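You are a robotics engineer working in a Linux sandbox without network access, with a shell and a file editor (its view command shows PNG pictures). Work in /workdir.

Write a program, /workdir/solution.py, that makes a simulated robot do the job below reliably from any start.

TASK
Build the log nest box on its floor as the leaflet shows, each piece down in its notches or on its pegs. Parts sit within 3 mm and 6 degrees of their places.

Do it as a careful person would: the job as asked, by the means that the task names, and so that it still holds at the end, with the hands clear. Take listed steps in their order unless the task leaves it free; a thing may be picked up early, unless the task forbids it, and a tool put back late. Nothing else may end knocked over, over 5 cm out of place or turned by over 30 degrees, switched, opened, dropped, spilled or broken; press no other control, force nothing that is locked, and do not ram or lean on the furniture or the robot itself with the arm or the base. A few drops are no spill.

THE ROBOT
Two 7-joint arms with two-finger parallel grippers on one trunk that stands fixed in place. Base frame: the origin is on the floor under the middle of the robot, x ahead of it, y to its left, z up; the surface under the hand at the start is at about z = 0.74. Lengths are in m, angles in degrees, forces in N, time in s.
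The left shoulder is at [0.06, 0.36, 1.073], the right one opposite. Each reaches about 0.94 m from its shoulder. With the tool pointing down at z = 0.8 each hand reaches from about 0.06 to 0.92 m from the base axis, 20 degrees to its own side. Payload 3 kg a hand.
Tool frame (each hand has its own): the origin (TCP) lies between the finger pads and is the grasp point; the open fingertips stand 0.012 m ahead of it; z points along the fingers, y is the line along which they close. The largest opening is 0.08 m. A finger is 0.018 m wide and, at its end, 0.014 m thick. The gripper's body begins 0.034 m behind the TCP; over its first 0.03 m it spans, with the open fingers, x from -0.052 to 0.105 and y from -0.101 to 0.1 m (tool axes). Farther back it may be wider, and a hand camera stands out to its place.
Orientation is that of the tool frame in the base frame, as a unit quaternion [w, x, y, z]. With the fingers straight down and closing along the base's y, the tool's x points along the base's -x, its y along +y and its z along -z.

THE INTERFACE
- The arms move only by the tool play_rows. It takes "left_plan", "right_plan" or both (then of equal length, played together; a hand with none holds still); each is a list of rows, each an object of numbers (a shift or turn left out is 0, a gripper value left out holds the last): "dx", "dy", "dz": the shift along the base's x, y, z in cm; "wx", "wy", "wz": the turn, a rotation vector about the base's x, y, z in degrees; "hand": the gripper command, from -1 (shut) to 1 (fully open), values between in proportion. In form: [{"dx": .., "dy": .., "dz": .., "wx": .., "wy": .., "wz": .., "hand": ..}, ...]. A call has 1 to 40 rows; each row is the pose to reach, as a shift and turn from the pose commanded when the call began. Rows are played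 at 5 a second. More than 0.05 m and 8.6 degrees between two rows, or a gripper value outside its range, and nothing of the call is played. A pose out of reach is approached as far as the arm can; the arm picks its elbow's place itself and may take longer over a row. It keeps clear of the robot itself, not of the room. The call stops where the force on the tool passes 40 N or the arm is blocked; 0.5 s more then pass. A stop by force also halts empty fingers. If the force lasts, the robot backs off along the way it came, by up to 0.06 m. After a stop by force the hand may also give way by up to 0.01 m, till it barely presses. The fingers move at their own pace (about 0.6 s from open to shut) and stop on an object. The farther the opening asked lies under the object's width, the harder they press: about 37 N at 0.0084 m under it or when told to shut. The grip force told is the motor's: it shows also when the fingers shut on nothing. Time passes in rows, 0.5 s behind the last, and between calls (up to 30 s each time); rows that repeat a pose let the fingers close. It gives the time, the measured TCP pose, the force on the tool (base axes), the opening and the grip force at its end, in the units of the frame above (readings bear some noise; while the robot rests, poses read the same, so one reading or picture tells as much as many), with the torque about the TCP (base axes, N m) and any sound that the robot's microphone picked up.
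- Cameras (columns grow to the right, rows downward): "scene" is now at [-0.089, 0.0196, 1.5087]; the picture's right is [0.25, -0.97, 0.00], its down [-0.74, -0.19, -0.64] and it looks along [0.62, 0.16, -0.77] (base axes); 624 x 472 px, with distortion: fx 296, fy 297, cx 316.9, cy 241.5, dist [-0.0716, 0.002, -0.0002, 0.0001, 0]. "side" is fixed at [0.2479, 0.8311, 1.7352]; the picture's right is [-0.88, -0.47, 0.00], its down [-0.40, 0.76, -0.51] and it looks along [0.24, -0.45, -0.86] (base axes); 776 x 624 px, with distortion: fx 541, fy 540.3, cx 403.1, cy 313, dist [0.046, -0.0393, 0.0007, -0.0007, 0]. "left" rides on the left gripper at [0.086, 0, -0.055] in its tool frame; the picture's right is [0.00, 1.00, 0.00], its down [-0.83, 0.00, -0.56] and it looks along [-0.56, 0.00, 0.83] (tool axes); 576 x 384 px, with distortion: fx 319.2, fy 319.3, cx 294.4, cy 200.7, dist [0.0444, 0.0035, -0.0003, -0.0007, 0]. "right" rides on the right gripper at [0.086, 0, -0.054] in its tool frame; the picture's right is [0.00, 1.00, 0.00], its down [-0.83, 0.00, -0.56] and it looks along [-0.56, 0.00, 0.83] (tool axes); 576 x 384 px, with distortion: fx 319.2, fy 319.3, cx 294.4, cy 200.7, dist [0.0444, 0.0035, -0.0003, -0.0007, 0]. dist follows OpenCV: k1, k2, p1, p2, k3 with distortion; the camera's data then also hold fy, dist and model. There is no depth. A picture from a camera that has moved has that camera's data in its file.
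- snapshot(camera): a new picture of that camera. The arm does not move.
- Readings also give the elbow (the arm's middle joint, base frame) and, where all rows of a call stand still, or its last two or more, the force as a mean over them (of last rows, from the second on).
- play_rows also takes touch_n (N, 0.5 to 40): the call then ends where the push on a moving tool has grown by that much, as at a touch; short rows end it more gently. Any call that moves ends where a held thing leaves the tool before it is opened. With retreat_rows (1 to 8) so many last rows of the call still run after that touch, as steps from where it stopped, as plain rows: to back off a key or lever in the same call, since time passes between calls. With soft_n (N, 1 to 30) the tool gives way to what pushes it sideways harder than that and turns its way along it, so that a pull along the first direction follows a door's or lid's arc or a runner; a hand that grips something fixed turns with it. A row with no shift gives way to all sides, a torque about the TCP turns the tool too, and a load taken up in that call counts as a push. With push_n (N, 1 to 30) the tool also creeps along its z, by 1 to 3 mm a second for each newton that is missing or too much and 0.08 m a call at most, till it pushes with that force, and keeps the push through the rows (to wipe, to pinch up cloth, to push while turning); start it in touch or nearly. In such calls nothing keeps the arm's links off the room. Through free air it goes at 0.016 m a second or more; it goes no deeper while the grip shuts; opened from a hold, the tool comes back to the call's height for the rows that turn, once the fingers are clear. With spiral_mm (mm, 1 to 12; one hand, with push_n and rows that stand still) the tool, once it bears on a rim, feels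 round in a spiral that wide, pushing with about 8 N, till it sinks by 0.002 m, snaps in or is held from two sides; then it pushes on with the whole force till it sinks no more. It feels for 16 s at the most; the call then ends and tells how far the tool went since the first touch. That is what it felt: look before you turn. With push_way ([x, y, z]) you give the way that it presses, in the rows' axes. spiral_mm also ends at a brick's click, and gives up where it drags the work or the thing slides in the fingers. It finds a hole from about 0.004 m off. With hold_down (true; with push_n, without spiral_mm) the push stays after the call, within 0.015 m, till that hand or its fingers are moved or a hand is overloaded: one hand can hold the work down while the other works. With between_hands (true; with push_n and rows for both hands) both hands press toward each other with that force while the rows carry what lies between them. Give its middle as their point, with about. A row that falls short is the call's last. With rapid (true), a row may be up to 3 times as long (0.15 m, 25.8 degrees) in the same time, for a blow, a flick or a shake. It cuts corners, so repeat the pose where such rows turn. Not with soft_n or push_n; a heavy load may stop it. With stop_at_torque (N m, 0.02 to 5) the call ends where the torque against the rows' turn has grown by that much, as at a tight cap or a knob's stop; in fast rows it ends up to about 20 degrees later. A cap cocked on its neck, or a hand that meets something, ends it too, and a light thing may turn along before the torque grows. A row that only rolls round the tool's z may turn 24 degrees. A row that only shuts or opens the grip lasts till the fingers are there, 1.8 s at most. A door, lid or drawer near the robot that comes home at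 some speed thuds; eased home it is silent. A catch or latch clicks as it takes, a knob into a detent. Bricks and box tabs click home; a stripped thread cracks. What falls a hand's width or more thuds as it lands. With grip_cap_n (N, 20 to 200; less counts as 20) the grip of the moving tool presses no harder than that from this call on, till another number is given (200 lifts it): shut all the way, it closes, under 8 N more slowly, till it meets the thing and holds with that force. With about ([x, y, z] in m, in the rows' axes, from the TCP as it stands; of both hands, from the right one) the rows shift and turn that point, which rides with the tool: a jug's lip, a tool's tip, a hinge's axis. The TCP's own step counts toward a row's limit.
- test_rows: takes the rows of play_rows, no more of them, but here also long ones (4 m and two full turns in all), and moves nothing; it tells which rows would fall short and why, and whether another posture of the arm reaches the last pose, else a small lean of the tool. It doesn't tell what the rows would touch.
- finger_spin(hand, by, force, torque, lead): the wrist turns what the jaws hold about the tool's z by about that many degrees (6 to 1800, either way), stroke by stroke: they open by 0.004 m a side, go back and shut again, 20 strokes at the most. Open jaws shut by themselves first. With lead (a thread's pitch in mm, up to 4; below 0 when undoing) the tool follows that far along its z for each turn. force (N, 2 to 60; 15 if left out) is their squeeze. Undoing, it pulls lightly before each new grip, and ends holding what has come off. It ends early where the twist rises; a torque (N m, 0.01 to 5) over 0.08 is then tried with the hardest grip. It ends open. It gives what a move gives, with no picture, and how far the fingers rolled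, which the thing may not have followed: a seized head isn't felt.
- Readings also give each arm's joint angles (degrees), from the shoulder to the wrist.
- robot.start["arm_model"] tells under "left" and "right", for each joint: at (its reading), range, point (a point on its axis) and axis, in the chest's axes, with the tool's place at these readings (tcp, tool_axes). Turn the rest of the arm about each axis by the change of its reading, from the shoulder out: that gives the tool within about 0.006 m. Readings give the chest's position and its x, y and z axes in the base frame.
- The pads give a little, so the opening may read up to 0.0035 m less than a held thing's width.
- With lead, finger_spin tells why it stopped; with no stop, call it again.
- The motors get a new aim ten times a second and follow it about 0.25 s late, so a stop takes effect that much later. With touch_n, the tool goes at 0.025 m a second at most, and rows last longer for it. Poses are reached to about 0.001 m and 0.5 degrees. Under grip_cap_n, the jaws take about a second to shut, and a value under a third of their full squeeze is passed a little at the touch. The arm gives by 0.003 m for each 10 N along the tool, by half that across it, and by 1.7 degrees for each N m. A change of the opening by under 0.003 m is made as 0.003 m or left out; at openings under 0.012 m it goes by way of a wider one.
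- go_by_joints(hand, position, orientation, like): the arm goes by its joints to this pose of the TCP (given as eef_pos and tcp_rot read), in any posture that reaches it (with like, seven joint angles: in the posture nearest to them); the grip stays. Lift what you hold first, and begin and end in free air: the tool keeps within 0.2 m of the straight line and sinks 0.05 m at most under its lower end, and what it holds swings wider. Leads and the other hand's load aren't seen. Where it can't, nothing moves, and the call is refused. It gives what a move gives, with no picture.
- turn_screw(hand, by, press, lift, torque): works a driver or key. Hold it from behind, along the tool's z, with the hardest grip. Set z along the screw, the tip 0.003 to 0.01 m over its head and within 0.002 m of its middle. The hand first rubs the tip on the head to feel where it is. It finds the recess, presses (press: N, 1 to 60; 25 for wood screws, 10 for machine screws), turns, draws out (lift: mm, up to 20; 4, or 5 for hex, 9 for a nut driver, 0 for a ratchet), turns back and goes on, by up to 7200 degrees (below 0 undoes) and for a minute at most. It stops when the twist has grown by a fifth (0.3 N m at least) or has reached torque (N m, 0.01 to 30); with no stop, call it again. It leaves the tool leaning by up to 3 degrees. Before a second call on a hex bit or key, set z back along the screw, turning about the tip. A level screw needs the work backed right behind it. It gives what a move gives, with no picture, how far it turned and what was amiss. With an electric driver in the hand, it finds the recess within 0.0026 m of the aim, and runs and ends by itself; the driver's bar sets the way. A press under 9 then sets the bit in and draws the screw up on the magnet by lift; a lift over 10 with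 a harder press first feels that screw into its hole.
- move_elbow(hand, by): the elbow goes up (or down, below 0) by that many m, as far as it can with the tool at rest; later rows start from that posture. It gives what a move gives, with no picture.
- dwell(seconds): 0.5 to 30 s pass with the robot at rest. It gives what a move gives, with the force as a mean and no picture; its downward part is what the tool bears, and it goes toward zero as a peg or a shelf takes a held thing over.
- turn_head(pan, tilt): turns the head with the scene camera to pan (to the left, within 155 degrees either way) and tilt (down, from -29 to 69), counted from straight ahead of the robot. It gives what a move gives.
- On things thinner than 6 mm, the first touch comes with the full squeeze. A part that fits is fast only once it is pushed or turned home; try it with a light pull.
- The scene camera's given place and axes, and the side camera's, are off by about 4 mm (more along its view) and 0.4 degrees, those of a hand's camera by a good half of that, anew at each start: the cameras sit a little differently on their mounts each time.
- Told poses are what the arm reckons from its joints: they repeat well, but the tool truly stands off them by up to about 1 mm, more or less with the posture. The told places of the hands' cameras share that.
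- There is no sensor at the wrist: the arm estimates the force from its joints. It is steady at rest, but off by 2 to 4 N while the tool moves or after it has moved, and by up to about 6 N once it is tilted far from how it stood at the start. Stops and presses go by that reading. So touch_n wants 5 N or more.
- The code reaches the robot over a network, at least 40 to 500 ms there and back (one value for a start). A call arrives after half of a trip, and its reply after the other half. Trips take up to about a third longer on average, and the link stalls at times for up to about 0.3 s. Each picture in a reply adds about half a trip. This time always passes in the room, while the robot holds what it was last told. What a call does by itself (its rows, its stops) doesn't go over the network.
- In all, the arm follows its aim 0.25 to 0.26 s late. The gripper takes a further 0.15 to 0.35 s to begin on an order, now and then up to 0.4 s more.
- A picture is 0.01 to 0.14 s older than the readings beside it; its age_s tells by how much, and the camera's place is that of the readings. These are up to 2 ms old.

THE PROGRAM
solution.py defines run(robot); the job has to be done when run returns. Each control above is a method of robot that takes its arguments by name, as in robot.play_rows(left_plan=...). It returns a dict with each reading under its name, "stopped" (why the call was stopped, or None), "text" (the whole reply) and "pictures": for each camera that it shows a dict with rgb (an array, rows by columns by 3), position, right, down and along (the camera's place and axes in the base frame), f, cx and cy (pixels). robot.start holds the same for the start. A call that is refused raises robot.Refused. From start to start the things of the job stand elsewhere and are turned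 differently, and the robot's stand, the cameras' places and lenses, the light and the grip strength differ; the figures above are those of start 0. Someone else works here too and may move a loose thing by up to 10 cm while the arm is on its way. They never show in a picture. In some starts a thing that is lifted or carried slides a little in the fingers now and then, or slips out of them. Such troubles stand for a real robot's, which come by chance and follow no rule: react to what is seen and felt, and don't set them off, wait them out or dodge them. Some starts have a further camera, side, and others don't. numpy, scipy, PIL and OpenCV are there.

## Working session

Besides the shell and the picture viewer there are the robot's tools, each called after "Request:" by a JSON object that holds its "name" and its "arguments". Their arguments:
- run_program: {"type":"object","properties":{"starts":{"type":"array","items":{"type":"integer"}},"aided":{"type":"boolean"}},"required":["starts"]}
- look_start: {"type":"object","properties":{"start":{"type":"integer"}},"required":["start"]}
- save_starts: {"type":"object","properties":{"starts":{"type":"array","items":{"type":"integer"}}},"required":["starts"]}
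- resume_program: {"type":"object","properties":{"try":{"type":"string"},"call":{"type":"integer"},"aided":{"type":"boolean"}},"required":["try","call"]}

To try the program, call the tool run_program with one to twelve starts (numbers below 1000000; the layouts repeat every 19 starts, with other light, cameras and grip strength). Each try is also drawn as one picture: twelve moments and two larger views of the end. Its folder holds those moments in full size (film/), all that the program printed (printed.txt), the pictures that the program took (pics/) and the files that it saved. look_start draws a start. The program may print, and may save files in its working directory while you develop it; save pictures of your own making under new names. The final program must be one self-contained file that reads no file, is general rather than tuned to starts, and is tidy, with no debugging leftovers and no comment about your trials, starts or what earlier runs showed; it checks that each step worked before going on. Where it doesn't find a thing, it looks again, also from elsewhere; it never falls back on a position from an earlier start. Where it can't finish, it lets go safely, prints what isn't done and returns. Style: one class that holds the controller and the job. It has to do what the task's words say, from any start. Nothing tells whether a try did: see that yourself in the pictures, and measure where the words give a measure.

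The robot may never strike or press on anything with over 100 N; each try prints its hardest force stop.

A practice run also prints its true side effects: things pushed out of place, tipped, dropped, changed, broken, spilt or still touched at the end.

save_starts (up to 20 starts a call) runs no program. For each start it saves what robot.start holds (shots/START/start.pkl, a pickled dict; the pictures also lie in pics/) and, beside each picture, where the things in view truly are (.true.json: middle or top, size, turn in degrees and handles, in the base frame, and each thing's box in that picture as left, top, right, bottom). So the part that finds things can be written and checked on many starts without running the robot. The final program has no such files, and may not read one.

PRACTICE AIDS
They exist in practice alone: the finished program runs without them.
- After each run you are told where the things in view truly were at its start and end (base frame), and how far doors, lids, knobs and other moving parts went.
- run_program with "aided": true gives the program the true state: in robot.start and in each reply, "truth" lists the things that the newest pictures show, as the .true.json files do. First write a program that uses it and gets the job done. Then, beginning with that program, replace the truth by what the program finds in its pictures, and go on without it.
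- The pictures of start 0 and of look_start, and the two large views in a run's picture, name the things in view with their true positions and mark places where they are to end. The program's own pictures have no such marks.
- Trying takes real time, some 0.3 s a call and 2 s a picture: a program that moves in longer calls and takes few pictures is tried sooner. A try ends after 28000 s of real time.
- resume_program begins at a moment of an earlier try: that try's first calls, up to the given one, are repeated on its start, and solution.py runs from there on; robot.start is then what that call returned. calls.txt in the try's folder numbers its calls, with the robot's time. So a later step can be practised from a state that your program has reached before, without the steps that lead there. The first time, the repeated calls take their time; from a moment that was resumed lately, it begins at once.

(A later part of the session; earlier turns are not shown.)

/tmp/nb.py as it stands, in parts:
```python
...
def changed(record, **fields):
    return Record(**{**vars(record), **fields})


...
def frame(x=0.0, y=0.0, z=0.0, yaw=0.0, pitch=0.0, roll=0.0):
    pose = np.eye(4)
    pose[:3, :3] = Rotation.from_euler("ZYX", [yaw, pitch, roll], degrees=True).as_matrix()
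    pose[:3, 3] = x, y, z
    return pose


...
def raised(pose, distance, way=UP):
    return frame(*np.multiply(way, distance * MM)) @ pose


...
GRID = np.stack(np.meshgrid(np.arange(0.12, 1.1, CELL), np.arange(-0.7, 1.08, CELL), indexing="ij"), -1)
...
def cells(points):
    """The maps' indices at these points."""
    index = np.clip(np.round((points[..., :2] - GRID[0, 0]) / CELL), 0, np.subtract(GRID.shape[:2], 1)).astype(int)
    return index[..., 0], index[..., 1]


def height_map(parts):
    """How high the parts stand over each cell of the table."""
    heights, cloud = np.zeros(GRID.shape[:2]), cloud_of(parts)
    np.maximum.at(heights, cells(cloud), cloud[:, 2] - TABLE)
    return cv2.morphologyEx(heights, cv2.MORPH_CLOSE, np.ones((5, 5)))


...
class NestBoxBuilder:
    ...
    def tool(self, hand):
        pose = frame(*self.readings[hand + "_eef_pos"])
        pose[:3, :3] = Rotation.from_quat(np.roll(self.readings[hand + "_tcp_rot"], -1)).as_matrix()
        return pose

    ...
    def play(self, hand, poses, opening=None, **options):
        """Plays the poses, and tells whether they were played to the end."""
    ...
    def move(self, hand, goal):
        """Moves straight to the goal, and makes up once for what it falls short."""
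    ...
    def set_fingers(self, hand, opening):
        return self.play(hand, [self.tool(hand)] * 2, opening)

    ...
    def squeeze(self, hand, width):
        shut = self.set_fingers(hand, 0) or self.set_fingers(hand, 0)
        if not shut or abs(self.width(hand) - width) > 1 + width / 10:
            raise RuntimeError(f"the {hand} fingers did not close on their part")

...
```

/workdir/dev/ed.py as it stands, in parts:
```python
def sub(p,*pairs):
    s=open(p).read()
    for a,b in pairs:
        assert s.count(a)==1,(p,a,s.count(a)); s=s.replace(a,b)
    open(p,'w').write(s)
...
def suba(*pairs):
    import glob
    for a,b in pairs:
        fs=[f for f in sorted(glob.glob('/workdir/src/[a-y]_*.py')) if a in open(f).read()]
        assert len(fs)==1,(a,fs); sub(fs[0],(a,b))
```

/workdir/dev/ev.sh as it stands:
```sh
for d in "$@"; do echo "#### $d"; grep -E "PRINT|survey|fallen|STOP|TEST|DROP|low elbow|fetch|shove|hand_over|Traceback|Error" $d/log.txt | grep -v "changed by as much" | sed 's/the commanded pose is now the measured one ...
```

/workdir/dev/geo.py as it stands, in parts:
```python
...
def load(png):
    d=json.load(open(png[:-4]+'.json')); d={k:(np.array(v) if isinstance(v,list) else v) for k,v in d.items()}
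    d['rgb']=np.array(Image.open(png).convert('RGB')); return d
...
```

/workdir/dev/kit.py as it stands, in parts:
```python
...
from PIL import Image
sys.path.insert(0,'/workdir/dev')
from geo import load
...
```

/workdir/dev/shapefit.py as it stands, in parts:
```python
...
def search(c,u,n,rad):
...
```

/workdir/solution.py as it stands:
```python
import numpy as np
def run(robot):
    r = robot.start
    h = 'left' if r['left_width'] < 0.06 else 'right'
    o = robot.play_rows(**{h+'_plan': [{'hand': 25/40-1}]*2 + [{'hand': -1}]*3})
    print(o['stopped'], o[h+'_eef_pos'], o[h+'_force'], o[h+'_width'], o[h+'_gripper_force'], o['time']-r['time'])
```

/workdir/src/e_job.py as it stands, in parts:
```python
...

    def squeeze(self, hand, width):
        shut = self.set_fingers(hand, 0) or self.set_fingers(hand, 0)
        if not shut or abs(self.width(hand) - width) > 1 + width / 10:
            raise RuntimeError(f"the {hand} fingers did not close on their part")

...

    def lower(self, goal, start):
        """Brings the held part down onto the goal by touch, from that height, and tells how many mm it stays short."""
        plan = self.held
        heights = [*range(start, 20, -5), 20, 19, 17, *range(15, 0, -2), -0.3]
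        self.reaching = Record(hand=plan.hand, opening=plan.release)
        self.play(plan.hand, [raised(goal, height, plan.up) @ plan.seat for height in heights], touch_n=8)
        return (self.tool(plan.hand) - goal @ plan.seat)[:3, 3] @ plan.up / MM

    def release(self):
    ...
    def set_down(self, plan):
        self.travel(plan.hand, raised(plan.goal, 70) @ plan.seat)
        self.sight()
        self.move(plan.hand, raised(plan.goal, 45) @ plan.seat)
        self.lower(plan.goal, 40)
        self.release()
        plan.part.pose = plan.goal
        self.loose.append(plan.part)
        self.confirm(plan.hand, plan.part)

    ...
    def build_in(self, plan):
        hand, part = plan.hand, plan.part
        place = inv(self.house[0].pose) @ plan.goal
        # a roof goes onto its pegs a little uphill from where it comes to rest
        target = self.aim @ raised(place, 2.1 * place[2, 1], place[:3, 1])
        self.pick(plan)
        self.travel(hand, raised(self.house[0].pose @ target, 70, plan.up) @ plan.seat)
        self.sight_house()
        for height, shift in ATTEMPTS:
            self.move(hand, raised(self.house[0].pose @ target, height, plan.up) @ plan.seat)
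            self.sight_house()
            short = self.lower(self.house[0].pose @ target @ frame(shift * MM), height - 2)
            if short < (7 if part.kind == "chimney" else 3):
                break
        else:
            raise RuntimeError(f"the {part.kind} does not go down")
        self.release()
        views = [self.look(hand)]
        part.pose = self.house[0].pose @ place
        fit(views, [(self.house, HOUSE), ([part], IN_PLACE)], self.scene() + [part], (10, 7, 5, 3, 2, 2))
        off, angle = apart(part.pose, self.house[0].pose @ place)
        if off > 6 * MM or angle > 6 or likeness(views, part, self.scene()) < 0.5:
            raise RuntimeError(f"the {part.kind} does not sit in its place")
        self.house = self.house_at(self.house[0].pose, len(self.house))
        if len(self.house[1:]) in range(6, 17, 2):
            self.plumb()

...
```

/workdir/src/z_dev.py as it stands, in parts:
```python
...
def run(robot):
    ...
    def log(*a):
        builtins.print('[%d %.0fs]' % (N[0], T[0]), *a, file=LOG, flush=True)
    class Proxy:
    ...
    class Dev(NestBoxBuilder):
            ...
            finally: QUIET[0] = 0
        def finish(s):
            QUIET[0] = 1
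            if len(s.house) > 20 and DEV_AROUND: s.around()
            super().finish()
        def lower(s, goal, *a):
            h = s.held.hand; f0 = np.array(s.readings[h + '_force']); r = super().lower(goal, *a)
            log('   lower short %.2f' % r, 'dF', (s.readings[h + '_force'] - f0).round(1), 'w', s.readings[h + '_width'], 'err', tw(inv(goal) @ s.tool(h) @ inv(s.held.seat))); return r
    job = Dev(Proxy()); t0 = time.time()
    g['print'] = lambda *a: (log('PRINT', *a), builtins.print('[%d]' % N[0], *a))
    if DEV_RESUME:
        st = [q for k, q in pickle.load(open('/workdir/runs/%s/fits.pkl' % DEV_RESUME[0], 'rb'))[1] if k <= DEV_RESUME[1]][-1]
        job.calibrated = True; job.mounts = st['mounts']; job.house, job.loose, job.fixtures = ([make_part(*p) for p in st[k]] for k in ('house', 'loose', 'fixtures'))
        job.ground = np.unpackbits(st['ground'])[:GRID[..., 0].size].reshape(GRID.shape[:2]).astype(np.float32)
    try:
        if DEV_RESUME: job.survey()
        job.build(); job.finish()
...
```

```bash
cd /workdir; cp -r src src_old6; cat > /tmp/e1.py <<'E'
import sys; sys.path.insert(0,'/workdir/dev')
from ed import *
suba(('''    def squeeze(self, hand, width):
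        shut =''','''    def squeeze(self, hand, width):
        """Shuts the fingers, with a halt just short of the part so that they meet it gently."""
        self.set_fingers(hand, width + 3)
        shut ='''),
('''    def lower(self, goal, start):
        """Brings the held part down onto the goal by touch, from that height, and tells how many mm it stays short."""
''','''    def shortfall(self, goal):
        """By how many mm the held part stays above the goal."""
        return (self.tool(self.held.hand) - goal @ self.held.seat)[:3, 3] @ self.held.up / MM

    def lower(self, goal, start):
        """Brings the held part down onto the goal by touch, from that height."""
'''),
('''        return (self.tool(plan.hand) - goal @ plan.seat)[:3, 3] @ plan.up / MM
''','''
    def seat_on(self, goal, start):
        """Lowers a piece into its place, and tells whether it went down. The chimney may have to feel for its peg."""
        self.lower(goal, start)
        if self.held.part.kind != "chimney":
            return self.shortfall(goal) < 3
        if 7 <= self.shortfall(goal) < 18:
            self.play(self.held.hand, [self.tool(self.held.hand)], push_n=9, push_way=[0, 0, -1], spiral_mm=3)
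        return self.shortfall(goal) < 7
'''),
('''        self.move(plan.hand, raised(plan.goal, 45) @ plan.seat)
        self.lower(plan.goal, 40)
''','''        self.move(plan.hand, raised(plan.goal, 70) @ plan.seat)
        self.lower(plan.goal, 65)
        if self.shortfall(plan.goal) > 8 + 4 * self.setbacks:
            self.ground *= height_map([changed(plan.part, pose=plan.goal)]) == 0
            raise RuntimeError(f"something lies where the {plan.part.kind} was to be set down")
'''),
('''            short = self.lower(self.house[0].pose @ target @ frame(shift * MM), height - 2)
            if short < (7 if part.kind == "chimney" else 3):
''','''            if self.seat_on(self.house[0].pose @ target @ frame(shift * MM), height - 2):
'''),
('''r = super().lower(goal, *a)
''','''super().lower(goal, *a); r = s.shortfall(goal)
'''),
('''    job = Dev(Proxy())''','''        def seat_on(s, goal, *a):
            r = super().seat_on(goal, *a)
            if s.held.part.kind == 'chimney': log('   seat', r, '%.2f' % s.shortfall(goal), s.readings['stopped'], [l for l in s.readings['text'].splitlines() if 'first touch' in l])
            return r
    job = Dev(Proxy())'''))
E
cat dev/ed.py; python /tmp/e1.py; cat src/?_*.py > solution.py; python -c "import solution"; awk 'length>120' src/[a-y]_*.py; bash dev/ev.sh runs/030_start61 | head -40
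```

```text
def sub(p,*pairs):
    s=open(p).read()
    for a,b in pairs:
        assert s.count(a)==1,(p,a,s.count(a)); s=s.replace(a,b)
    open(p,'w').write(s)
def between(p,a,b):
    s=open(p).read(); i=s.index(a); return s[i:s.index(b,i+1)]
def suba(*pairs):
    import glob
    for a,b in pairs:
        fs=[f for f in sorted(glob.glob('/workdir/src/[a-y]_*.py')) if a in open(f).read()]
        assert len(fs)==1,(a,fs); sub(fs[0],(a,b))
#### runs/030_start61
[39 85s] survey house 0 [0.84 0.85 0.86 0.86] 22s
[89 198s] STOP left stopped in row 8 (left hand): the held thing left the tool; [0.3396, -0.0347, 0.8452] [1.4, -1.8, -0.2] 0.0 {}
[89 198s] PRINT Piece 4: the short log left the fingers.
[90 200s] STOP left None [0.3396, -0.0348, 0.8453] [1.4, -1.6, -0.1] 0.038 {'heard': 'thud'}
[129 327s] survey house 3 [0.85 0.85 0.85 0.86] 121s
[248 599s] STOP right stopped in row 6 (right hand): the held thing left the tool; [0.3938, -0.0502, 0.8259] [-1.5, -2.5, 0.8] 0.0 {}
[248 599s] PRINT Piece 11: the short log left the fingers.
[289 729s] survey house 10 [0.63 0.83 0.85 0.87] 112s
[289 729s] fallen short log [534.4 450.9 770.7 -21.2 -21.8 87.8] askew 0.63
[290 729s] == step 11 fetch left short log [0.534 0.451] -> [0.408 0.404] cost 3.4 open 38 grip [-3. 0. 4.5 0. 0. 0. ] 1s
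[292 762s] PRINT Piece 11: the short log does not lie as expected.
[332 885s] survey house 10 [0.84 0.85 0.89 0.91] 119s
[339 931s] STOP right stopped in row 6 (right hand): the held thing left the tool; [0.3917, -0.0707, 0.8163] [-0.8, 0.1, 0.2] 0.0 {}
[339 931s] PRINT Piece 11: the short log left the fingers.
[380 1062s] survey house 10 [0.87 0.87 0.88 0.89] 113s
[398 1126s] PRINT Piece 12: found no short log that a hand can get at.
[433 1210s] survey house 11 [0.85 0.87 0.88 0.88] 81s
[433 1210s] PRINT Piece 12: found no short log that a hand can get at.
[467 1321s] survey house 11 [0.84 0.88 0.9 0.9 ] 75s
[467 1321s] PRINT Piece 12: found no short log that a hand can get at.
[502 1433s] survey house 11 [0.86 0.88 0.88 0.89] 76s
[502 1433s] PRINT Piece 12: found no short log that a hand can get at.
[536 1544s] survey house 11 [0.84 0.86 0.88 0.88] 71s
[536 1544s] PRINT Piece 12: found no short log that a hand can get at.
[565 1611s] survey house 11 [0.78 0.87 0.88 0.88] 42s
[565 1611s] fallen short log [866.2 -50.3 994.6 -7. -15.8 140.2] askew 0.78
[566 1611s] == step 12 fetch right short log [ 0.866 -0.05 ] -> [ 0.552 -0.004] cost 11.5 open 38 grip [-12.2 0. 7.4 0. 32. 0. ] 1s
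[568 1649s] PRINT Piece 12: the short log does not lie as expected.
[608 1777s] survey house 11 [0.88 0.88 0.89 0.89] 109s
[608 1777s] PRINT Piece 12: found no short log that a hand can get at.
[647 1931s] survey house 11 [0.84 0.85 0.86 0.88] 114s
[647 1931s] PRINT Piece 12: found no short log that a hand can get at.
[648 1965s] PRINT Not built in: short log, long log, long log, gable, gable, ridge, roof, roof, chimney.Traceback (most recent call last):
  File "/tmp/e1.py", line 3, in <module>
    suba(('''    def squeeze(self, hand, width):
    ~~~~^^^^^^^^^^^^^^^^^^^^^^^^^^^^^^^^^^^^^^^^
            shut =''','''    def squeeze(self, hand, width):
            ^^^^^^^^^^^^^^^^^^^^^^^^^^^^^^^^^^^^^^^^^^^^^^^^
    ...<41 lines>...
                return r
                ^^^^^^^^
        job = Dev(Proxy())'''))
        ^^^^^^^^^^^^^^^^^^^^^^^
  File "/workdir/dev/ed.py", line 12, in suba
    assert len(fs)==1,(a,fs); sub(fs[0],(a,b))
           ^^^^^^^^^^
AssertionError: ('r = super().lower(goal, *a)\n', [])
```

```bash
cd /workdir; cat > /tmp/e2.py <<'E'
import sys; sys.path.insert(0,'/workdir/dev')
from ed import *
sub('/workdir/src/z_dev.py',('''r = super().lower(goal, *a)
''','''super().lower(goal, *a); r = s.shortfall(goal)
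'''),
('''    job = Dev(Proxy())''','''        def seat_on(s, goal, *a):
            r = super().seat_on(goal, *a)
            if s.held.part.kind == 'chimney': log('   seat', r, '%.2f' % s.shortfall(goal), s.readings['stopped'], [l for l in s.readings['text'].splitlines() if 'first touch' in l])
            return r
    job = Dev(Proxy())'''))
E
python /tmp/e2.py; cat src/?_*.py > solution.py; python -c "import solution"; awk 'length>120' src/[a-y]_*.py; grep "== step 4" runs/030_start61/log.txt | cut -c1-200; cat > dev/t42.py <<'E'
from kit import *
import re,glob
for d in sorted(glob.glob('runs/0[23]*')):
    try: L=open(d+'/log.txt').read().splitlines(); S=pickle.load(open(d+"/fits.pkl","rb"))[1]
    except Exception: continue
    if not S or 'ground' not in S[0][1]: continue
    g=np.unpackbits(S[0][1]['ground'])[:GRID[...,0].size].reshape(GRID.shape[:2])
    D=cv2.distanceTransform(g,cv2.DIST_L2,5)*2
    step=None
    for i,l in enumerate(L):
        if '== step' in l: step=l
        m=re.search(r'left the tool.*\[([-\d.]+), ([-\d.]+), ([-\d.]+)\] \[',l)
        if m and 'DROP' not in ''.join(L[max(i-3,0):i]):
            p=np.array(list(map(float,m.groups()))); fall=[x for x in L[i:i+8] if 'fallen' in x]
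            q=re.search(r'\[ *([-\d.]+) +([-\d.]+) ',fall[0].split('fallen')[1]) if fall else None
            print(d[5:],re.search(r'row \d+',l)[0],step.split()[7:9],p,'rim %.0f'%D[cells(p)],'went %.0f'%norm(np.array([float(q[1]),float(q[2])])-p[:2]*1e3) if q else '')
E
python dev/t42.py
```

```text
[84 185s] == step 4 build_in left short log [ 0.339 -0.039] -> [0.495 0.186] cost 7.0 open 38 grip [-3.   0.   4.5  0.   0.   0. ] 3s
[130 327s] == step 4 build_in left short log [ 0.531 -0.025] -> [0.495 0.186] cost 8.1 open 38 grip [-3.   0.   4.5  0.   0.   0. ] 2s
020_start43 row 5 ['long', 'log'] [0.4845 0.3548 0.8055] rim 114 
020_start43 row 7 ['long', 'log'] [0.7347 0.311  0.8398] rim 171 
020_start43 row 8 ['long', 'log'] [0.5345 0.356  0.8458] rim 164 
020_start46 row 7 ['long', 'log'] [0.471  0.5173 0.84  ] rim 108 
020_start46 row 5 ['long', 'log'] [0.7523 0.5642 0.7995] rim 147 
020_start46 row 7 ['gable', '['] [ 0.5301 -0.0712  0.8781] rim 158 
027_start48 row 8 ['long', 'log'] [0.6817 0.3815 0.8446] rim 206 
027_start48 row 8 ['long', 'log'] [0.5844 0.304  0.846 ] rim 212 
027_start48 row 13 ['chimney', '['] [ 0.5284 -0.0523  0.8346] rim 154 went 293
027_start48 row 10 ['chimney', '['] [ 0.5482 -0.1976  0.9126] rim 174 went 41
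027_start55 row 20 ['long', 'log'] [ 0.6479 -0.4678  0.8273] rim 136 
027_start70 row 5 ['gable', '['] [ 0.5689 -0.0628  0.9143] rim 196 
027_start70 row 5 ['roof', '[0.793'] [0.7929 0.2036 0.8083] rim 104 
030_start49 row 4 ['long', 'log'] [0.3868 0.3658 0.876 ] rim 108 
030_start57 row 7 ['long', 'log'] [0.48   0.4929 0.8311] rim 154 
030_start58 row 8 ['long', 'log'] [0.7666 0.457  0.8455] rim 118 
030_start58 row 7 ['long', 'log'] [0.4325 0.4798 0.8435] rim 58 
030_start58 row 6 ['gable', '['] [ 0.6316 -0.2449  0.8505] rim 208 
030_start58 row 5 ['roof', '[0.763'] [0.7608 0.2439 0.9995] rim 116 
030_start59 row 6 ['roof', '[0.767'] [0.7676 0.083  0.8131] rim 92 
030_start60 row 8 ['long', 'log'] [0.5826 0.4727 0.8453] rim 210 
030_start60 row 8 ['long', 'log'] [0.7543 0.4085 0.844 ] rim 125 
030_start61 row 8 ['short', 'log'] [ 0.3396 -0.0347  0.8452] rim 66 
030_start61 row 6 ['short', 'log'] [ 0.3938 -0.0502  0.8259] rim 120 went 520
030_start61 row 6 ['short', 'log'] [ 0.3917 -0.0707  0.8163] rim 118 
034_start63 row 7 ['short', 'log'] [ 0.482  -0.0298  0.835 ] rim 108 
034_start68 row 8 ['short', 'log'] [ 0.344  -0.0632  0.8455] rim 68 went 15
034_start69 row 8 ['long', 'log'] [0.4437 0.4186 0.847 ] rim 166 
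034_start69 row 8 ['long', 'log'] [0.4449 0.4423 0.8457] rim 166 
034_start71 row 4 ['long', 'log'] [0.6691 0.4349 0.8566] rim 98 went 106
034_start71 row 14 ['roof', '[0.427'] [0.4415 0.5031 1.0402] rim 212 
034_start75 row 9 ['long', 'log'] [0.5767 0.25   0.8453] rim 204 went 88
034_start75 row 8 ['short', 'log'] [ 0.5841 -0.281   0.8466] rim 210 went 90
```

Request:
{"name": "run_program", "arguments": {"starts": [76,77,78,79,80,81,89,73,74,500,12345,777777]}}

```text
start 76: the program ran to its end; ended at 954 s after 439 calls; force stops 0; side effects: none; picture: runs/042_start76/film.png
truly, at the start (base frame, m): nest box floor middle [0.543, 0.223, 0.755], turned -179.0 degrees; long notched log middle [0.367, 0.389, 0.751], turned -95.0 degrees; long notched log middle [0.431, 0.433, 0.751], turned -92.0 degrees; short notched log middle [0.413, 0.009, 0.751], turned 53.0 degrees; short notched log middle [0.758, -0.043, 0.751], turned -83.0 degrees; long notched log middle [0.482, 0.431, 0.751], turned -84.0 degrees; long notched log middle [0.538, 0.451, 0.751], turned -87.0 degrees; short notched log middle [0.5, 0.0, 0.751], turned 93.0 degrees; short notched log middle [0.562, -0.006, 0.751], turned -94.0 degrees; long notched log middle [0.585, 0.435, 0.751], turned -90.0 degrees; long notched log middle [0.636, 0.469, 0.751], turned 81.0 degrees; short notched log middle [0.513, -0.269, 0.751], turned -1.0 degrees; short notched log middle [0.621, 0.003, 0.751], turned -98.0 degrees; long notched log middle [0.685, 0.435, 0.751], turned -90.0 degrees; long notched log middle [0.767, 0.409, 0.751], turned 116.0 degrees; holed gable middle [0.468, -0.116, 0.771], turned -88.0 degrees
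truly, at the end (base frame, m): nest box floor middle [0.543, 0.223, 0.755], turned -179.0 degrees; long notched log middle [0.543, 0.271, 0.838], turned 1.0 degrees; long notched log middle [0.543, 0.271, 0.771], turned -179.0 degrees; short notched log middle [0.478, 0.222, 0.782], turned 91.0 degrees; short notched log middle [0.477, 0.222, 0.827], turned -89.0 degrees; long notched log middle [0.545, 0.175, 0.771], turned -179.0 degrees; long notched log middle [0.544, 0.176, 0.815], turned 1.0 degrees; short notched log middle [0.61, 0.225, 0.782], turned 91.0 degrees; short notched log middle [0.477, 0.222, 0.804], turned -89.0 degrees; long notched log middle [0.542, 0.272, 0.815], turned 1.0 degrees; long notched log middle [0.544, 0.175, 0.838], turned 1.0 degrees; short notched log middle [0.609, 0.225, 0.827], turned -89.0 degrees; short notched log middle [0.609, 0.225, 0.804], turned -89.0 degrees; long notched log middle [0.544, 0.175, 0.793], turned -179.0 degrees; long notched log middle [0.542, 0.271, 0.793], turned -179.0 degrees; holed gable middle [0.61, 0.224, 0.869], turned -179.0 degrees
[242] Piece 12: the short log left the fingers.
[439] The nest box is built.
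built 20 real 1007

start 77: the program ran to its end; ended at 884 s after 398 calls; force stops 0; side effects: none; picture: runs/042_start77/film.png
truly, at the start (base frame, m): nest box floor middle [0.532, 0.249, 0.755], turned -4.0 degrees; long notched log middle [0.432, 0.498, 0.751], turned -94.0 degrees; long notched log middle [0.485, 0.485, 0.751], turned -90.0 degrees; short notched log middle [0.432, 0.02, 0.751], turned -85.0 degrees; short notched log middle [0.485, 0.021, 0.751], turned -85.0 degrees; long notched log middle [0.534, 0.482, 0.751], turned -87.0 degrees; long notched log middle [0.585, 0.485, 0.751], turned -90.0 degrees; short notched log middle [0.535, 0.05, 0.751], turned -89.0 degrees; short notched log middle [0.592, 0.04, 0.751], turned -91.0 degrees; long notched log middle [0.628, 0.53, 0.751], turned -89.0 degrees; long notched log middle [0.687, 0.453, 0.751], turned -91.0 degrees; short notched log middle [0.635, 0.035, 0.751], turned -90.0 degrees; short notched log middle [0.69, 0.004, 0.751], turned -81.0 degrees; long notched log middle [0.768, 0.475, 0.751], turned 82.0 degrees; long notched log middle [0.785, 0.632, 0.751], turned -168.0 degrees; holed gable middle [0.63, -0.245, 0.771], turned -129.0 degrees
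truly, at the end (base frame, m): nest box floor middle [0.532, 0.249, 0.755], turned -4.0 degrees; long notched log middle [0.529, 0.201, 0.793], turned 176.0 degrees; long notched log middle [0.536, 0.297, 0.815], turned 176.0 degrees; short notched log middle [0.598, 0.244, 0.804], turned -94.0 degrees; short notched log middle [0.467, 0.254, 0.782], turned -94.0 degrees; long notched log middle [0.529, 0.201, 0.815], turned -4.0 degrees; long notched log middle [0.536, 0.297, 0.838], turned 176.0 degrees; short notched log middle [0.598, 0.244, 0.782], turned -94.0 degrees; short notched log middle [0.467, 0.254, 0.827], turned -94.0 degrees; long notched log middle [0.529, 0.201, 0.838], turned 176.0 degrees; long notched log middle [0.536, 0.297, 0.771], turned 176.0 degrees; short notched log middle [0.598, 0.244, 0.827], turned -94.0 degrees; short notched log middle [0.467, 0.254, 0.804], turned -94.0 degrees; long notched log middle [0.529, 0.201, 0.771], turned -4.0 degrees; long notched log middle [0.536, 0.297, 0.793], turned 176.0 degrees; holed gable middle [0.466, 0.254, 0.869], turned -4.0 degrees
[398] The nest box is built.
built 20 real 1033

start 78: the program ran to its end; ended at 1086 s after 503 calls; force stops 0; side effects: none; picture: runs/042_start78/film.png
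truly, at the start (base frame, m): nest box floor middle [0.573, 0.088, 0.755], turned -6.0 degrees; long notched log middle [0.425, 0.402, 0.751], turned -94.0 degrees; long notched log middle [0.484, 0.337, 0.751], turned -94.0 degrees; short notched log middle [0.48, -0.073, 0.751], turned -12.0 degrees; short notched log middle [0.414, 0.09, 0.751], turned 94.0 degrees; long notched log middle [0.539, 0.344, 0.751], turned -89.0 degrees; long notched log middle [0.585, 0.335, 0.751], turned -90.0 degrees; short notched log middle [0.709, -0.126, 0.751], turned -112.0 degrees; short notched log middle [0.592, -0.144, 0.751], turned -89.0 degrees; long notched log middle [0.636, 0.301, 0.751], turned -93.0 degrees; long notched log middle [0.687, 0.334, 0.751], turned -87.0 degrees; short notched log middle [0.635, -0.115, 0.751], turned -90.0 degrees; short notched log middle [0.844, -0.183, 0.751], turned 118.0 degrees; long notched log middle [0.741, 0.343, 0.751], turned -87.0 degrees; long notched log middle [0.804, 0.32, 0.751], turned -89.0 degrees; holed gable middle [0.55, -0.283, 0.771], turned -85.0 degrees
truly, at the end (base frame, m): nest box floor middle [0.573, 0.088, 0.755], turned -6.0 degrees; long notched log middle [0.578, 0.135, 0.771], turned 174.0 degrees; long notched log middle [0.579, 0.136, 0.793], turned 174.0 degrees; short notched log middle [0.508, 0.095, 0.782], turned 84.0 degrees; short notched log middle [0.639, 0.081, 0.782], turned 84.0 degrees; long notched log middle [0.578, 0.135, 0.838], turned 174.0 degrees; long notched log middle [0.569, 0.04, 0.815], turned -6.0 degrees; short notched log middle [0.639, 0.081, 0.804], turned -96.0 degrees; short notched log middle [0.639, 0.08, 0.827], turned -96.0 degrees; long notched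 log middle [0.568, 0.04, 0.771], turned -6.0 degrees; long notched log middle [0.569, 0.04, 0.793], turned -6.0 degrees; short notched log middle [0.508, 0.095, 0.804], turned -96.0 degrees; short notched log middle [0.508, 0.095, 0.827], turned -96.0 degrees; long notched log middle [0.579, 0.135, 0.815], turned -6.0 degrees; long notched log middle [0.568, 0.04, 0.838], turned -6.0 degrees; holed gable middle [0.638, 0.081, 0.869], turned -6.0 degrees
[91] Piece 4: the right fingers did not close on their part.
[327] Piece 13: the long log left the fingers.
[503] The nest box is built.
built 20 real 1151

start 79: the program ran to its end; ended at 898 s after 442 calls; force stops 0; side effects: none; picture: runs/042_start79/film.png
truly, at the start (base frame, m): nest box floor middle [0.585, 0.262, 0.755], turned 175.0 degrees; long notched log middle [0.414, 0.359, 0.751], turned 81.0 degrees; long notched log middle [0.473, 0.512, 0.751], turned -91.0 degrees; short notched log middle [0.421, 0.118, 0.751], turned -88.0 degrees; short notched log middle [0.479, 0.024, 0.751], turned -89.0 degrees; long notched log middle [0.517, 0.469, 0.751], turned -88.0 degrees; long notched log middle [0.584, 0.49, 0.751], turned -95.0 degrees; short notched log middle [0.531, 0.043, 0.751], turned -95.0 degrees; short notched log middle [0.585, 0.073, 0.751], turned -89.0 degrees; long notched log middle [0.639, 0.47, 0.751], turned -89.0 degrees; long notched log middle [0.685, 0.485, 0.751], turned -90.0 degrees; short notched log middle [0.663, 0.039, 0.751], turned -71.0 degrees; short notched log middle [0.798, -0.004, 0.751], turned -96.0 degrees; long notched log middle [0.759, 0.425, 0.751], turned -106.0 degrees; long notched log middle [0.62, 0.638, 0.751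], turned 163.0 degrees; holed gable middle [0.451, -0.179, 0.771], turned -158.0 degrees
truly, at the end (base frame, m): nest box floor middle [0.585, 0.262, 0.755], turned 175.0 degrees; long notched log middle [0.589, 0.31, 0.771], turned -4.0 degrees; long notched log middle [0.582, 0.214, 0.838], turned 176.0 degrees; short notched log middle [0.651, 0.257, 0.782], turned -95.0 degrees; short notched log middle [0.651, 0.257, 0.827], turned -95.0 degrees; long notched log middle [0.589, 0.31, 0.838], turned -4.0 degrees; long notched log middle [0.581, 0.214, 0.771], turned 175.0 degrees; short notched log middle [0.519, 0.268, 0.804], turned -95.0 degrees; short notched log middle [0.651, 0.257, 0.804], turned -95.0 degrees; long notched log middle [0.589, 0.31, 0.815], turned -4.0 degrees; long notched log middle [0.581, 0.214, 0.815], turned 176.0 degrees; short notched log middle [0.52, 0.267, 0.782], turned -95.0 degrees; short notched log middle [0.519, 0.267, 0.827], turned -95.0 degrees; long notched log middle [0.589, 0.31, 0.793], turned 175.0 degrees; long notched log middle [0.582, 0.214, 0.793], turned 175.0 degrees; holed gable middle [0.651, 0.257, 0.869], turned 176.0 degrees
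[137] Piece 6: the long log left the fingers.
[442] The nest box is built.
built 20 real 1004

start 80: the program ran to its end; ended at 876 s after 432 calls; force stops 0; side effects: none; picture: runs/042_start80/film.png
truly, at the start (base frame, m): nest box floor middle [0.431, 0.179, 0.755], turned -173.0 degrees; long notched log middle [0.331, 0.463, 0.751], turned -88.0 degrees; long notched log middle [0.413, 0.445, 0.751], turned -86.0 degrees; short notched log middle [0.341, -0.038, 0.751], turned -88.0 degrees; short notched log middle [0.395, -0.045, 0.751], turned -91.0 degrees; long notched log middle [0.402, 0.306, 0.751], turned 1.0 degrees; long notched log middle [0.49, 0.451, 0.751], turned -94.0 degrees; short notched log middle [0.441, -0.03, 0.751], turned -91.0 degrees; short notched log middle [0.485, -0.015, 0.751], turned -90.0 degrees; long notched log middle [0.543, 0.429, 0.751], turned -91.0 degrees; long notched log middle [0.585, 0.435, 0.751], turned -90.0 degrees; short notched log middle [0.533, -0.024, 0.751], turned -94.0 degrees; short notched log middle [0.61, 0.02, 0.751], turned -104.0 degrees; long notched log middle [0.635, 0.435, 0.751], turned -90.0 degrees; long notched log middle [0.763, 0.546, 0.751], turned 148.0 degrees; holed gable middle [0.428, -0.264, 0.771], turned 60.0 degrees
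truly, at the end (base frame, m): nest box floor middle [0.431, 0.179, 0.755], turned -173.0 degrees; long notched log middle [0.425, 0.226, 0.838], turned -173.0 degrees; long notched log middle [0.425, 0.227, 0.771], turned -173.0 degrees; short notched log middle [0.366, 0.171, 0.782], turned -83.0 degrees; short notched log middle [0.496, 0.187, 0.827], turned -83.0 degrees; long notched log middle [0.437, 0.132, 0.771], turned 7.0 degrees; long notched log middle [0.425, 0.227, 0.793], turned -173.0 degrees; short notched log middle [0.365, 0.17, 0.827], turned -83.0 degrees; short notched log middle [0.496, 0.187, 0.804], turned -83.0 degrees; long notched log middle [0.437, 0.131, 0.838], turned -173.0 degrees; long notched log middle [0.424, 0.227, 0.815], turned -173.0 degrees; short notched log middle [0.365, 0.17, 0.804], turned -83.0 degrees; short notched log middle [0.497, 0.188, 0.782], turned -83.0 degrees; long notched log middle [0.437, 0.131, 0.815], turned -173.0 degrees; long notched log middle [0.437, 0.131, 0.793], turned -173.0 degrees; holed gable middle [0.497, 0.187, 0.869], turned -173.0 degrees
[79] Piece 3: the short log does not sit in the fingers as it should.
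[87] Piece 3: the short log does not lie as expected.
[432] The nest box is built.
built 20 real 997

start 81: the program ran to its end; ended at 867 s after 401 calls; force stops 0; side effects: none; picture: runs/042_start81/film.png
truly, at the start (base frame, m): nest box floor middle [0.54, 0.119, 0.755], turned 169.0 degrees; long notched log middle [0.418, 0.331, 0.751], turned -88.0 degrees; long notched log middle [0.485, 0.335, 0.751], turned -90.0 degrees; short notched log middle [0.441, -0.156, 0.751], turned -92.0 degrees; short notched log middle [0.493, -0.118, 0.751], turned -87.0 degrees; long notched log middle [0.535, 0.335, 0.751], turned -90.0 degrees; long notched log middle [0.585, 0.335, 0.751], turned -90.0 degrees; short notched log middle [0.544, -0.124, 0.751], turned -89.0 degrees; short notched log middle [0.6, -0.129, 0.751], turned 78.0 degrees; long notched log middle [0.635, 0.335, 0.751], turned -90.0 degrees; long notched log middle [0.674, 0.434, 0.751], turned 90.0 degrees; short notched log middle [0.732, -0.076, 0.751], turned 8.0 degrees; short notched log middle [0.802, -0.214, 0.751], turned 84.0 degrees; long notched log middle [0.734, 0.328, 0.751], turned -88.0 degrees; long notched log middle [0.903, 0.352, 0.751], turned 90.0 degrees; holed gable middle [0.436, -0.328, 0.771], turned -17.0 degrees
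truly, at the end (base frame, m): nest box floor middle [0.54, 0.119, 0.755], turned 169.0 degrees; long notched log middle [0.549, 0.166, 0.771], turned -11.0 degrees; long notched log middle [0.531, 0.072, 0.771], turned -11.0 degrees; short notched log middle [0.605, 0.105, 0.827], turned -101.0 degrees; short notched log middle [0.605, 0.106, 0.804], turned -101.0 degrees; long notched log middle [0.549, 0.166, 0.793], turned -11.0 degrees; long notched log middle [0.531, 0.071, 0.793], turned -11.0 degrees; short notched log middle [0.476, 0.131, 0.804], turned -101.0 degrees; short notched log middle [0.476, 0.131, 0.782], turned 79.0 degrees; long notched log middle [0.549, 0.165, 0.815], turned 169.0 degrees; long notched log middle [0.532, 0.071, 0.815], turned 169.0 degrees; short notched log middle [0.605, 0.106, 0.782], turned 79.0 degrees; short notched log middle [0.475, 0.131, 0.827], turned 79.0 degrees; long notched log middle [0.549, 0.165, 0.838], turned -11.0 degrees; long notched log middle [0.531, 0.071, 0.838], turned -11.0 degrees; holed gable middle [0.475, 0.13, 0.869], turned -11.0 degrees
[401] The nest box is built.
built 20 real 957

start 89: the program ran to its end; ended at 1013 s after 491 calls; force stops 0; side effects: none; picture: runs/042_start89/film.png
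truly, at the start (base frame, m): nest box floor middle [0.622, 0.187, 0.755], turned -90.0 degrees; long notched log middle [0.442, 0.451, 0.751], turned -89.0 degrees; long notched log middle [0.499, 0.443, 0.751], turned -96.0 degrees; short notched log middle [0.441, 0.01, 0.751], turned -89.0 degrees; short notched log middle [0.487, 0.02, 0.751], turned -91.0 degrees; long notched log middle [0.547, 0.403, 0.751], turned 89.0 degrees; long notched log middle [0.585, 0.435, 0.751], turned -90.0 degrees; short notched log middle [0.535, -0.015, 0.751], turned -90.0 degrees; short notched log middle [0.456, 0.235, 0.751], turned -118.0 degrees; long notched log middle [0.639, 0.476, 0.751], turned -84.0 degrees; long notched log middle [0.694, 0.42, 0.751], turned -91.0 degrees; short notched log middle [0.608, -0.051, 0.751], turned -111.0 degrees; short notched log middle [0.678, -0.072, 0.751], turned -86.0 degrees; long notched log middle [0.742, 0.443, 0.751], turned -94.0 degrees; long notched log middle [0.838, 0.42, 0.751], turned -98.0 degrees; holed gable middle [0.731, -0.23, 0.771], turned -125.0 degrees
truly, at the end (base frame, m): nest box floor middle [0.622, 0.187, 0.755], turned -90.0 degrees; long notched log middle [0.67, 0.187, 0.771], turned 90.0 degrees; long notched log middle [0.671, 0.188, 0.793], turned 90.0 degrees; short notched log middle [0.622, 0.253, 0.827], turned 1.0 degrees; short notched log middle [0.623, 0.121, 0.827], turned 1.0 degrees; long notched log middle [0.575, 0.186, 0.815], turned 90.0 degrees; long notched log middle [0.671, 0.188, 0.838], turned 91.0 degrees; short notched log middle [0.622, 0.253, 0.804], turned 1.0 degrees; short notched log middle [0.623, 0.121, 0.782], turned -179.0 degrees; long notched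 log middle [0.574, 0.187, 0.771], turned 90.0 degrees; long notched log middle [0.575, 0.186, 0.793], turned -90.0 degrees; short notched log middle [0.622, 0.253, 0.782], turned 1.0 degrees; short notched log middle [0.623, 0.121, 0.804], turned 1.0 degrees; long notched log middle [0.671, 0.187, 0.815], turned 90.0 degrees; long notched log middle [0.575, 0.187, 0.838], turned -89.0 degrees; holed gable middle [0.622, 0.254, 0.869], turned -89.0 degrees
[258] Piece 13: the long log left the fingers.
[313] Piece 14: the long log left the fingers.
[491] The nest box is built.
built 20 real 1080

start 73: the program ran to its end; ended at 1002 s after 461 calls; force stops 0; side effects: none; picture: runs/042_start73/film.png
truly, at the start (base frame, m): nest box floor middle [0.517, 0.168, 0.755], turned 174.0 degrees; long notched log middle [0.375, 0.504, 0.751], turned -93.0 degrees; long notched log middle [0.424, 0.385, 0.751], turned -89.0 degrees; short notched log middle [0.365, -0.042, 0.751], turned -91.0 degrees; short notched log middle [0.474, -0.055, 0.751], turned 103.0 degrees; long notched log middle [0.469, 0.394, 0.751], turned -93.0 degrees; long notched log middle [0.524, 0.422, 0.751], turned -88.0 degrees; short notched log middle [0.577, -0.36, 0.751], turned 80.0 degrees; short notched log middle [0.545, -0.061, 0.751], turned -88.0 degrees; long notched log middle [0.576, 0.426, 0.751], turned -84.0 degrees; long notched log middle [0.634, 0.401, 0.751], turned -95.0 degrees; short notched log middle [0.591, -0.037, 0.751], turned -92.0 degrees; short notched log middle [0.527, -0.168, 0.751], turned 177.0 degrees; long notched log middle [0.687, 0.39, 0.751], turned -93.0 degrees; long notched log middle [0.751, 0.357, 0.751],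 turned -85.0 degrees; holed gable middle [0.707, -0.109, 0.771], turned -67.0 degrees
truly, at the end (base frame, m): nest box floor middle [0.517, 0.168, 0.755], turned 174.0 degrees; long notched log middle [0.522, 0.216, 0.771], turned -5.0 degrees; long notched log middle [0.523, 0.216, 0.838], turned 174.0 degrees; short notched log middle [0.452, 0.175, 0.782], turned -96.0 degrees; short notched log middle [0.584, 0.162, 0.782], turned 84.0 degrees; long notched log middle [0.514, 0.12, 0.815], turned 174.0 degrees; long notched log middle [0.513, 0.121, 0.771], turned 175.0 degrees; short notched log middle [0.584, 0.162, 0.827], turned 84.0 degrees; short notched log middle [0.453, 0.175, 0.804], turned -96.0 degrees; long notched log middle [0.523, 0.216, 0.793], turned -6.0 degrees; long notched log middle [0.514, 0.121, 0.793], turned 174.0 degrees; short notched log middle [0.453, 0.174, 0.827], turned -96.0 degrees; short notched log middle [0.584, 0.162, 0.804], turned -96.0 degrees; long notched log middle [0.523, 0.216, 0.815], turned 174.0 degrees; long notched log middle [0.514, 0.12, 0.838], turned -6.0 degrees; holed gable middle [0.584, 0.161, 0.869], turned -6.0 degrees
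[212] Piece 11: the short log left the fingers.
[289] Piece 13: the long log left the fingers.
[461] The nest box is built.
built 20 real 1189

start 74: the program ran to its end; ended at 992 s after 443 calls; force stops 0; side effects: none; picture: runs/042_start74/film.png
truly, at the start (base frame, m): nest box floor middle [0.571, 0.121, 0.755], turned -173.0 degrees; long notched log middle [0.417, 0.342, 0.751], turned -100.0 degrees; long notched log middle [0.478, 0.346, 0.751], turned -93.0 degrees; short notched log middle [0.434, -0.119, 0.751], turned -89.0 degrees; short notched log middle [0.485, -0.115, 0.751], turned -90.0 degrees; long notched log middle [0.531, 0.361, 0.751], turned 83.0 degrees; long notched log middle [0.585, 0.335, 0.751], turned -90.0 degrees; short notched log middle [0.501, -0.357, 0.751], turned -14.0 degrees; short notched log middle [0.621, -0.1, 0.751], turned -91.0 degrees; long notched log middle [0.647, 0.33, 0.751], turned -93.0 degrees; long notched log middle [0.694, 0.491, 0.751], turned 9.0 degrees; short notched log middle [0.555, -0.131, 0.751], turned 78.0 degrees; short notched log middle [0.686, -0.133, 0.751], turned -91.0 degrees; long notched log middle [0.754, 0.353, 0.751], turned -72.0 degrees; long notched log middle [0.834, 0.39, 0.751], turned -82.0 degrees; holed gable middle [0.499, -0.245, 0.771], turned -88.0 degrees
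truly, at the end (base frame, m): nest box floor middle [0.571, 0.121, 0.755], turned -173.0 degrees; long notched log middle [0.564, 0.169, 0.793], turned -173.0 degrees; long notched log middle [0.577, 0.074, 0.815], turned 7.0 degrees; short notched log middle [0.505, 0.113, 0.827], turned -83.0 degrees; short notched log middle [0.636, 0.13, 0.804], turned -83.0 degrees; long notched log middle [0.565, 0.169, 0.815], turned 7.0 degrees; long notched log middle [0.577, 0.074, 0.838], turned -173.0 degrees; short notched log middle [0.636, 0.13, 0.827], turned -83.0 degrees; short notched log middle [0.505, 0.113, 0.782], turned -83.0 degrees; long notched log middle [0.577, 0.073, 0.771], turned -173.0 degrees; long notched log middle [0.565, 0.169, 0.771], turned 7.0 degrees; short notched log middle [0.636, 0.129, 0.782], turned 97.0 degrees; short notched log middle [0.505, 0.113, 0.804], turned -83.0 degrees; long notched log middle [0.577, 0.073, 0.793], turned 7.0 degrees; long notched log middle [0.565, 0.169, 0.838], turned 7.0 degrees; holed gable middle [0.636, 0.129, 0.869], turned 7.0 degrees
[50] Piece 1: the long log does not sit in the fingers as it should.
[58] Piece 1: the long log does not lie as expected.
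[443] The nest box is built.
built 20 real 1073

start 500: the program ran to its end; ended at 798 s after 399 calls; force stops 0; side effects: none; picture: runs/042_start500/film.png
truly, at the start (base frame, m): nest box floor middle [0.531, 0.176, 0.755], turned -175.0 degrees; long notched log middle [0.422, 0.382, 0.751], turned -83.0 degrees; long notched log middle [0.483, 0.389, 0.751], turned -85.0 degrees; short notched log middle [0.481, -0.032, 0.751], turned -82.0 degrees; short notched log middle [0.51, -0.327, 0.751], turned -21.0 degrees; long notched log middle [0.531, 0.4, 0.751], turned -90.0 degrees; long notched log middle [0.591, 0.395, 0.751], turned -91.0 degrees; short notched log middle [0.539, -0.042, 0.751], turned -94.0 degrees; short notched log middle [0.593, -0.055, 0.751], turned -93.0 degrees; long notched log middle [0.635, 0.385, 0.751], turned -90.0 degrees; long notched log middle [0.686, 0.364, 0.751], turned 95.0 degrees; short notched log middle [0.641, -0.026, 0.751], turned -88.0 degrees; short notched log middle [0.689, -0.063, 0.751], turned -93.0 degrees; long notched log middle [0.634, 0.536, 0.751], turned -179.0 degrees; long notched log middle [0.798, 0.391, 0.751], turned 58.0 degrees; holed gable middle [0.596, -0.171, 0.771], turned -89.0 degrees
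truly, at the end (base frame, m): nest box floor middle [0.531, 0.176, 0.755], turned -175.0 degrees; long notched log middle [0.535, 0.128, 0.771], turned 5.0 degrees; long notched log middle [0.527, 0.224, 0.793], turned 5.0 degrees; short notched log middle [0.465, 0.17, 0.782], turned -85.0 degrees; short notched log middle [0.597, 0.181, 0.827], turned -85.0 degrees; long notched log middle [0.535, 0.128, 0.815], turned -175.0 degrees; long notched log middle [0.527, 0.223, 0.838], turned 5.0 degrees; short notched log middle [0.597, 0.182, 0.782], turned -85.0 degrees; short notched log middle [0.465, 0.17, 0.804], turned -85.0 degrees; long notched log middle [0.535, 0.128, 0.838], turned -175.0 degrees; long notched log middle [0.527, 0.223, 0.815], turned 5.0 degrees; short notched log middle [0.597, 0.182, 0.804], turned -85.0 degrees; short notched log middle [0.465, 0.17, 0.827], turned -85.0 degrees; long notched log middle [0.527, 0.223, 0.771], turned -175.0 degrees; long notched log middle [0.536, 0.128, 0.793], turned 5.0 degrees; holed gable middle [0.597, 0.181, 0.869], turned -175.0 degrees
[399] The nest box is built.
built 20 real 910

start 12345: the program ran to its end; ended at 1355 s after 576 calls; force stops 0; side effects: none; picture: runs/042_start12345/film.png
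truly, at the start (base frame, m): nest box floor middle [0.352, 0.156, 0.755], turned 77.0 degrees; long notched log middle [0.277, 0.41, 0.751], turned -97.0 degrees; long notched log middle [0.335, 0.387, 0.751], turned -85.0 degrees; short notched log middle [0.281, -0.104, 0.751], turned 79.0 degrees; short notched log middle [0.335, -0.065, 0.751], turned -90.0 degrees; long notched log middle [0.385, 0.385, 0.751], turned -90.0 degrees; long notched log middle [0.435, 0.385, 0.751], turned -90.0 degrees; short notched log middle [0.382, -0.061, 0.751], turned -88.0 degrees; short notched log middle [0.446, -0.092, 0.751], turned -89.0 degrees; long notched log middle [0.479, 0.394, 0.751], turned -91.0 degrees; long notched log middle [0.533, 0.375, 0.751], turned -87.0 degrees; short notched log middle [0.485, -0.065, 0.751], turned -90.0 degrees; short notched log middle [0.531, -0.074, 0.751], turned -93.0 degrees; long notched log middle [0.578, 0.42, 0.751], turned -92.0 degrees; long notched log middle [0.763, 0.439, 0.751], turned -37.0 degrees; holed gable middle [0.573, -0.227, 0.771], turned -100.0 degrees
truly, at the end (base frame, m): nest box floor middle [0.352, 0.156, 0.755], turned 77.0 degrees; long notched log middle [0.399, 0.146, 0.771], turned -103.0 degrees; long notched log middle [0.306, 0.167, 0.793], turned -102.0 degrees; short notched log middle [0.338, 0.092, 0.782], turned 168.0 degrees; short notched log middle [0.339, 0.092, 0.804], turned -13.0 degrees; long notched log middle [0.4, 0.145, 0.815], turned -103.0 degrees; long notched log middle [0.401, 0.146, 0.838], turned -103.0 degrees; short notched log middle [0.367, 0.221, 0.782], turned -12.0 degrees; short notched log middle [0.368, 0.221, 0.827], turned -13.0 degrees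; long notched log middle [0.306, 0.167, 0.815], turned -103.0 degrees; long notched log middle [0.4, 0.146, 0.793], turned 77.0 degrees; short notched log middle [0.339, 0.092, 0.827], turned -13.0 degrees; short notched log middle [0.367, 0.221, 0.804], turned 167.0 degrees; long notched log middle [0.305, 0.167, 0.771], turned -103.0 degrees; long notched log middle [0.307, 0.167, 0.838], turned -103.0 degrees; holed gable middle [0.369, 0.221, 0.869], turned -103.0 degrees
[43] Piece 1: the left hand met something.
[378] Piece 17: the ridge left the fingers.
[446] Piece 18: the roof left the fingers.
[501] Piece 19: the roof left the fingers.
[576] The nest box is built.
built 20 real 1340

start 777777: the program ran to its end; ended at 919 s after 438 calls; force stops 0; side effects: none; picture: runs/042_start777777/film.png
truly, at the start (base frame, m): nest box floor middle [0.474, 0.168, 0.755], turned -179.0 degrees; long notched log middle [0.338, 0.372, 0.751], turned -91.0 degrees; long notched log middle [0.391, 0.416, 0.751], turned -94.0 degrees; short notched log middle [0.326, 0.006, 0.751], turned -92.0 degrees; short notched log middle [0.391, -0.011, 0.751], turned -94.0 degrees; long notched log middle [0.445, 0.437, 0.751], turned -90.0 degrees; long notched log middle [0.49, 0.418, 0.751], turned -90.0 degrees; short notched log middle [0.435, -0.015, 0.751], turned -90.0 degrees; short notched log middle [0.485, -0.011, 0.751], turned -95.0 degrees; long notched log middle [0.537, 0.45, 0.751], turned -85.0 degrees; long notched log middle [0.594, 0.445, 0.751], turned -88.0 degrees; short notched log middle [0.665, -0.047, 0.751], turned 61.0 degrees; short notched log middle [0.557, -0.011, 0.751], turned -85.0 degrees; long notched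 log middle [0.64, 0.384, 0.751], turned -88.0 degrees; long notched log middle [0.693, 0.416, 0.751], turned -94.0 degrees; holed gable middle [0.383, -0.287, 0.771], turned 46.0 degrees
truly, at the end (base frame, m): nest box floor middle [0.474, 0.168, 0.755], turned -179.0 degrees; long notched log middle [0.473, 0.216, 0.771], turned -179.0 degrees; long notched log middle [0.475, 0.12, 0.771], turned 1.0 degrees; short notched log middle [0.54, 0.169, 0.804], turned -89.0 degrees; short notched log middle [0.54, 0.169, 0.827], turned -89.0 degrees; long notched log middle [0.475, 0.12, 0.815], turned -179.0 degrees; long notched log middle [0.473, 0.216, 0.793], turned -179.0 degrees; short notched log middle [0.408, 0.166, 0.827], turned -89.0 degrees; short notched log middle [0.54, 0.17, 0.782], turned -89.0 degrees; long notched log middle [0.475, 0.12, 0.793], turned -179.0 degrees; long notched log middle [0.475, 0.119, 0.838], turned -179.0 degrees; short notched log middle [0.408, 0.167, 0.804], turned 91.0 degrees; short notched log middle [0.408, 0.167, 0.782], turned -89.0 degrees; long notched log middle [0.473, 0.216, 0.815], turned -179.0 degrees; long notched log middle [0.473, 0.215, 0.838], turned 1.0 degrees; holed gable middle [0.408, 0.166, 0.869], turned 1.0 degrees
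[90] Piece 4: the left hand met something.
[438] The nest box is built.
built 20 real 1014
```

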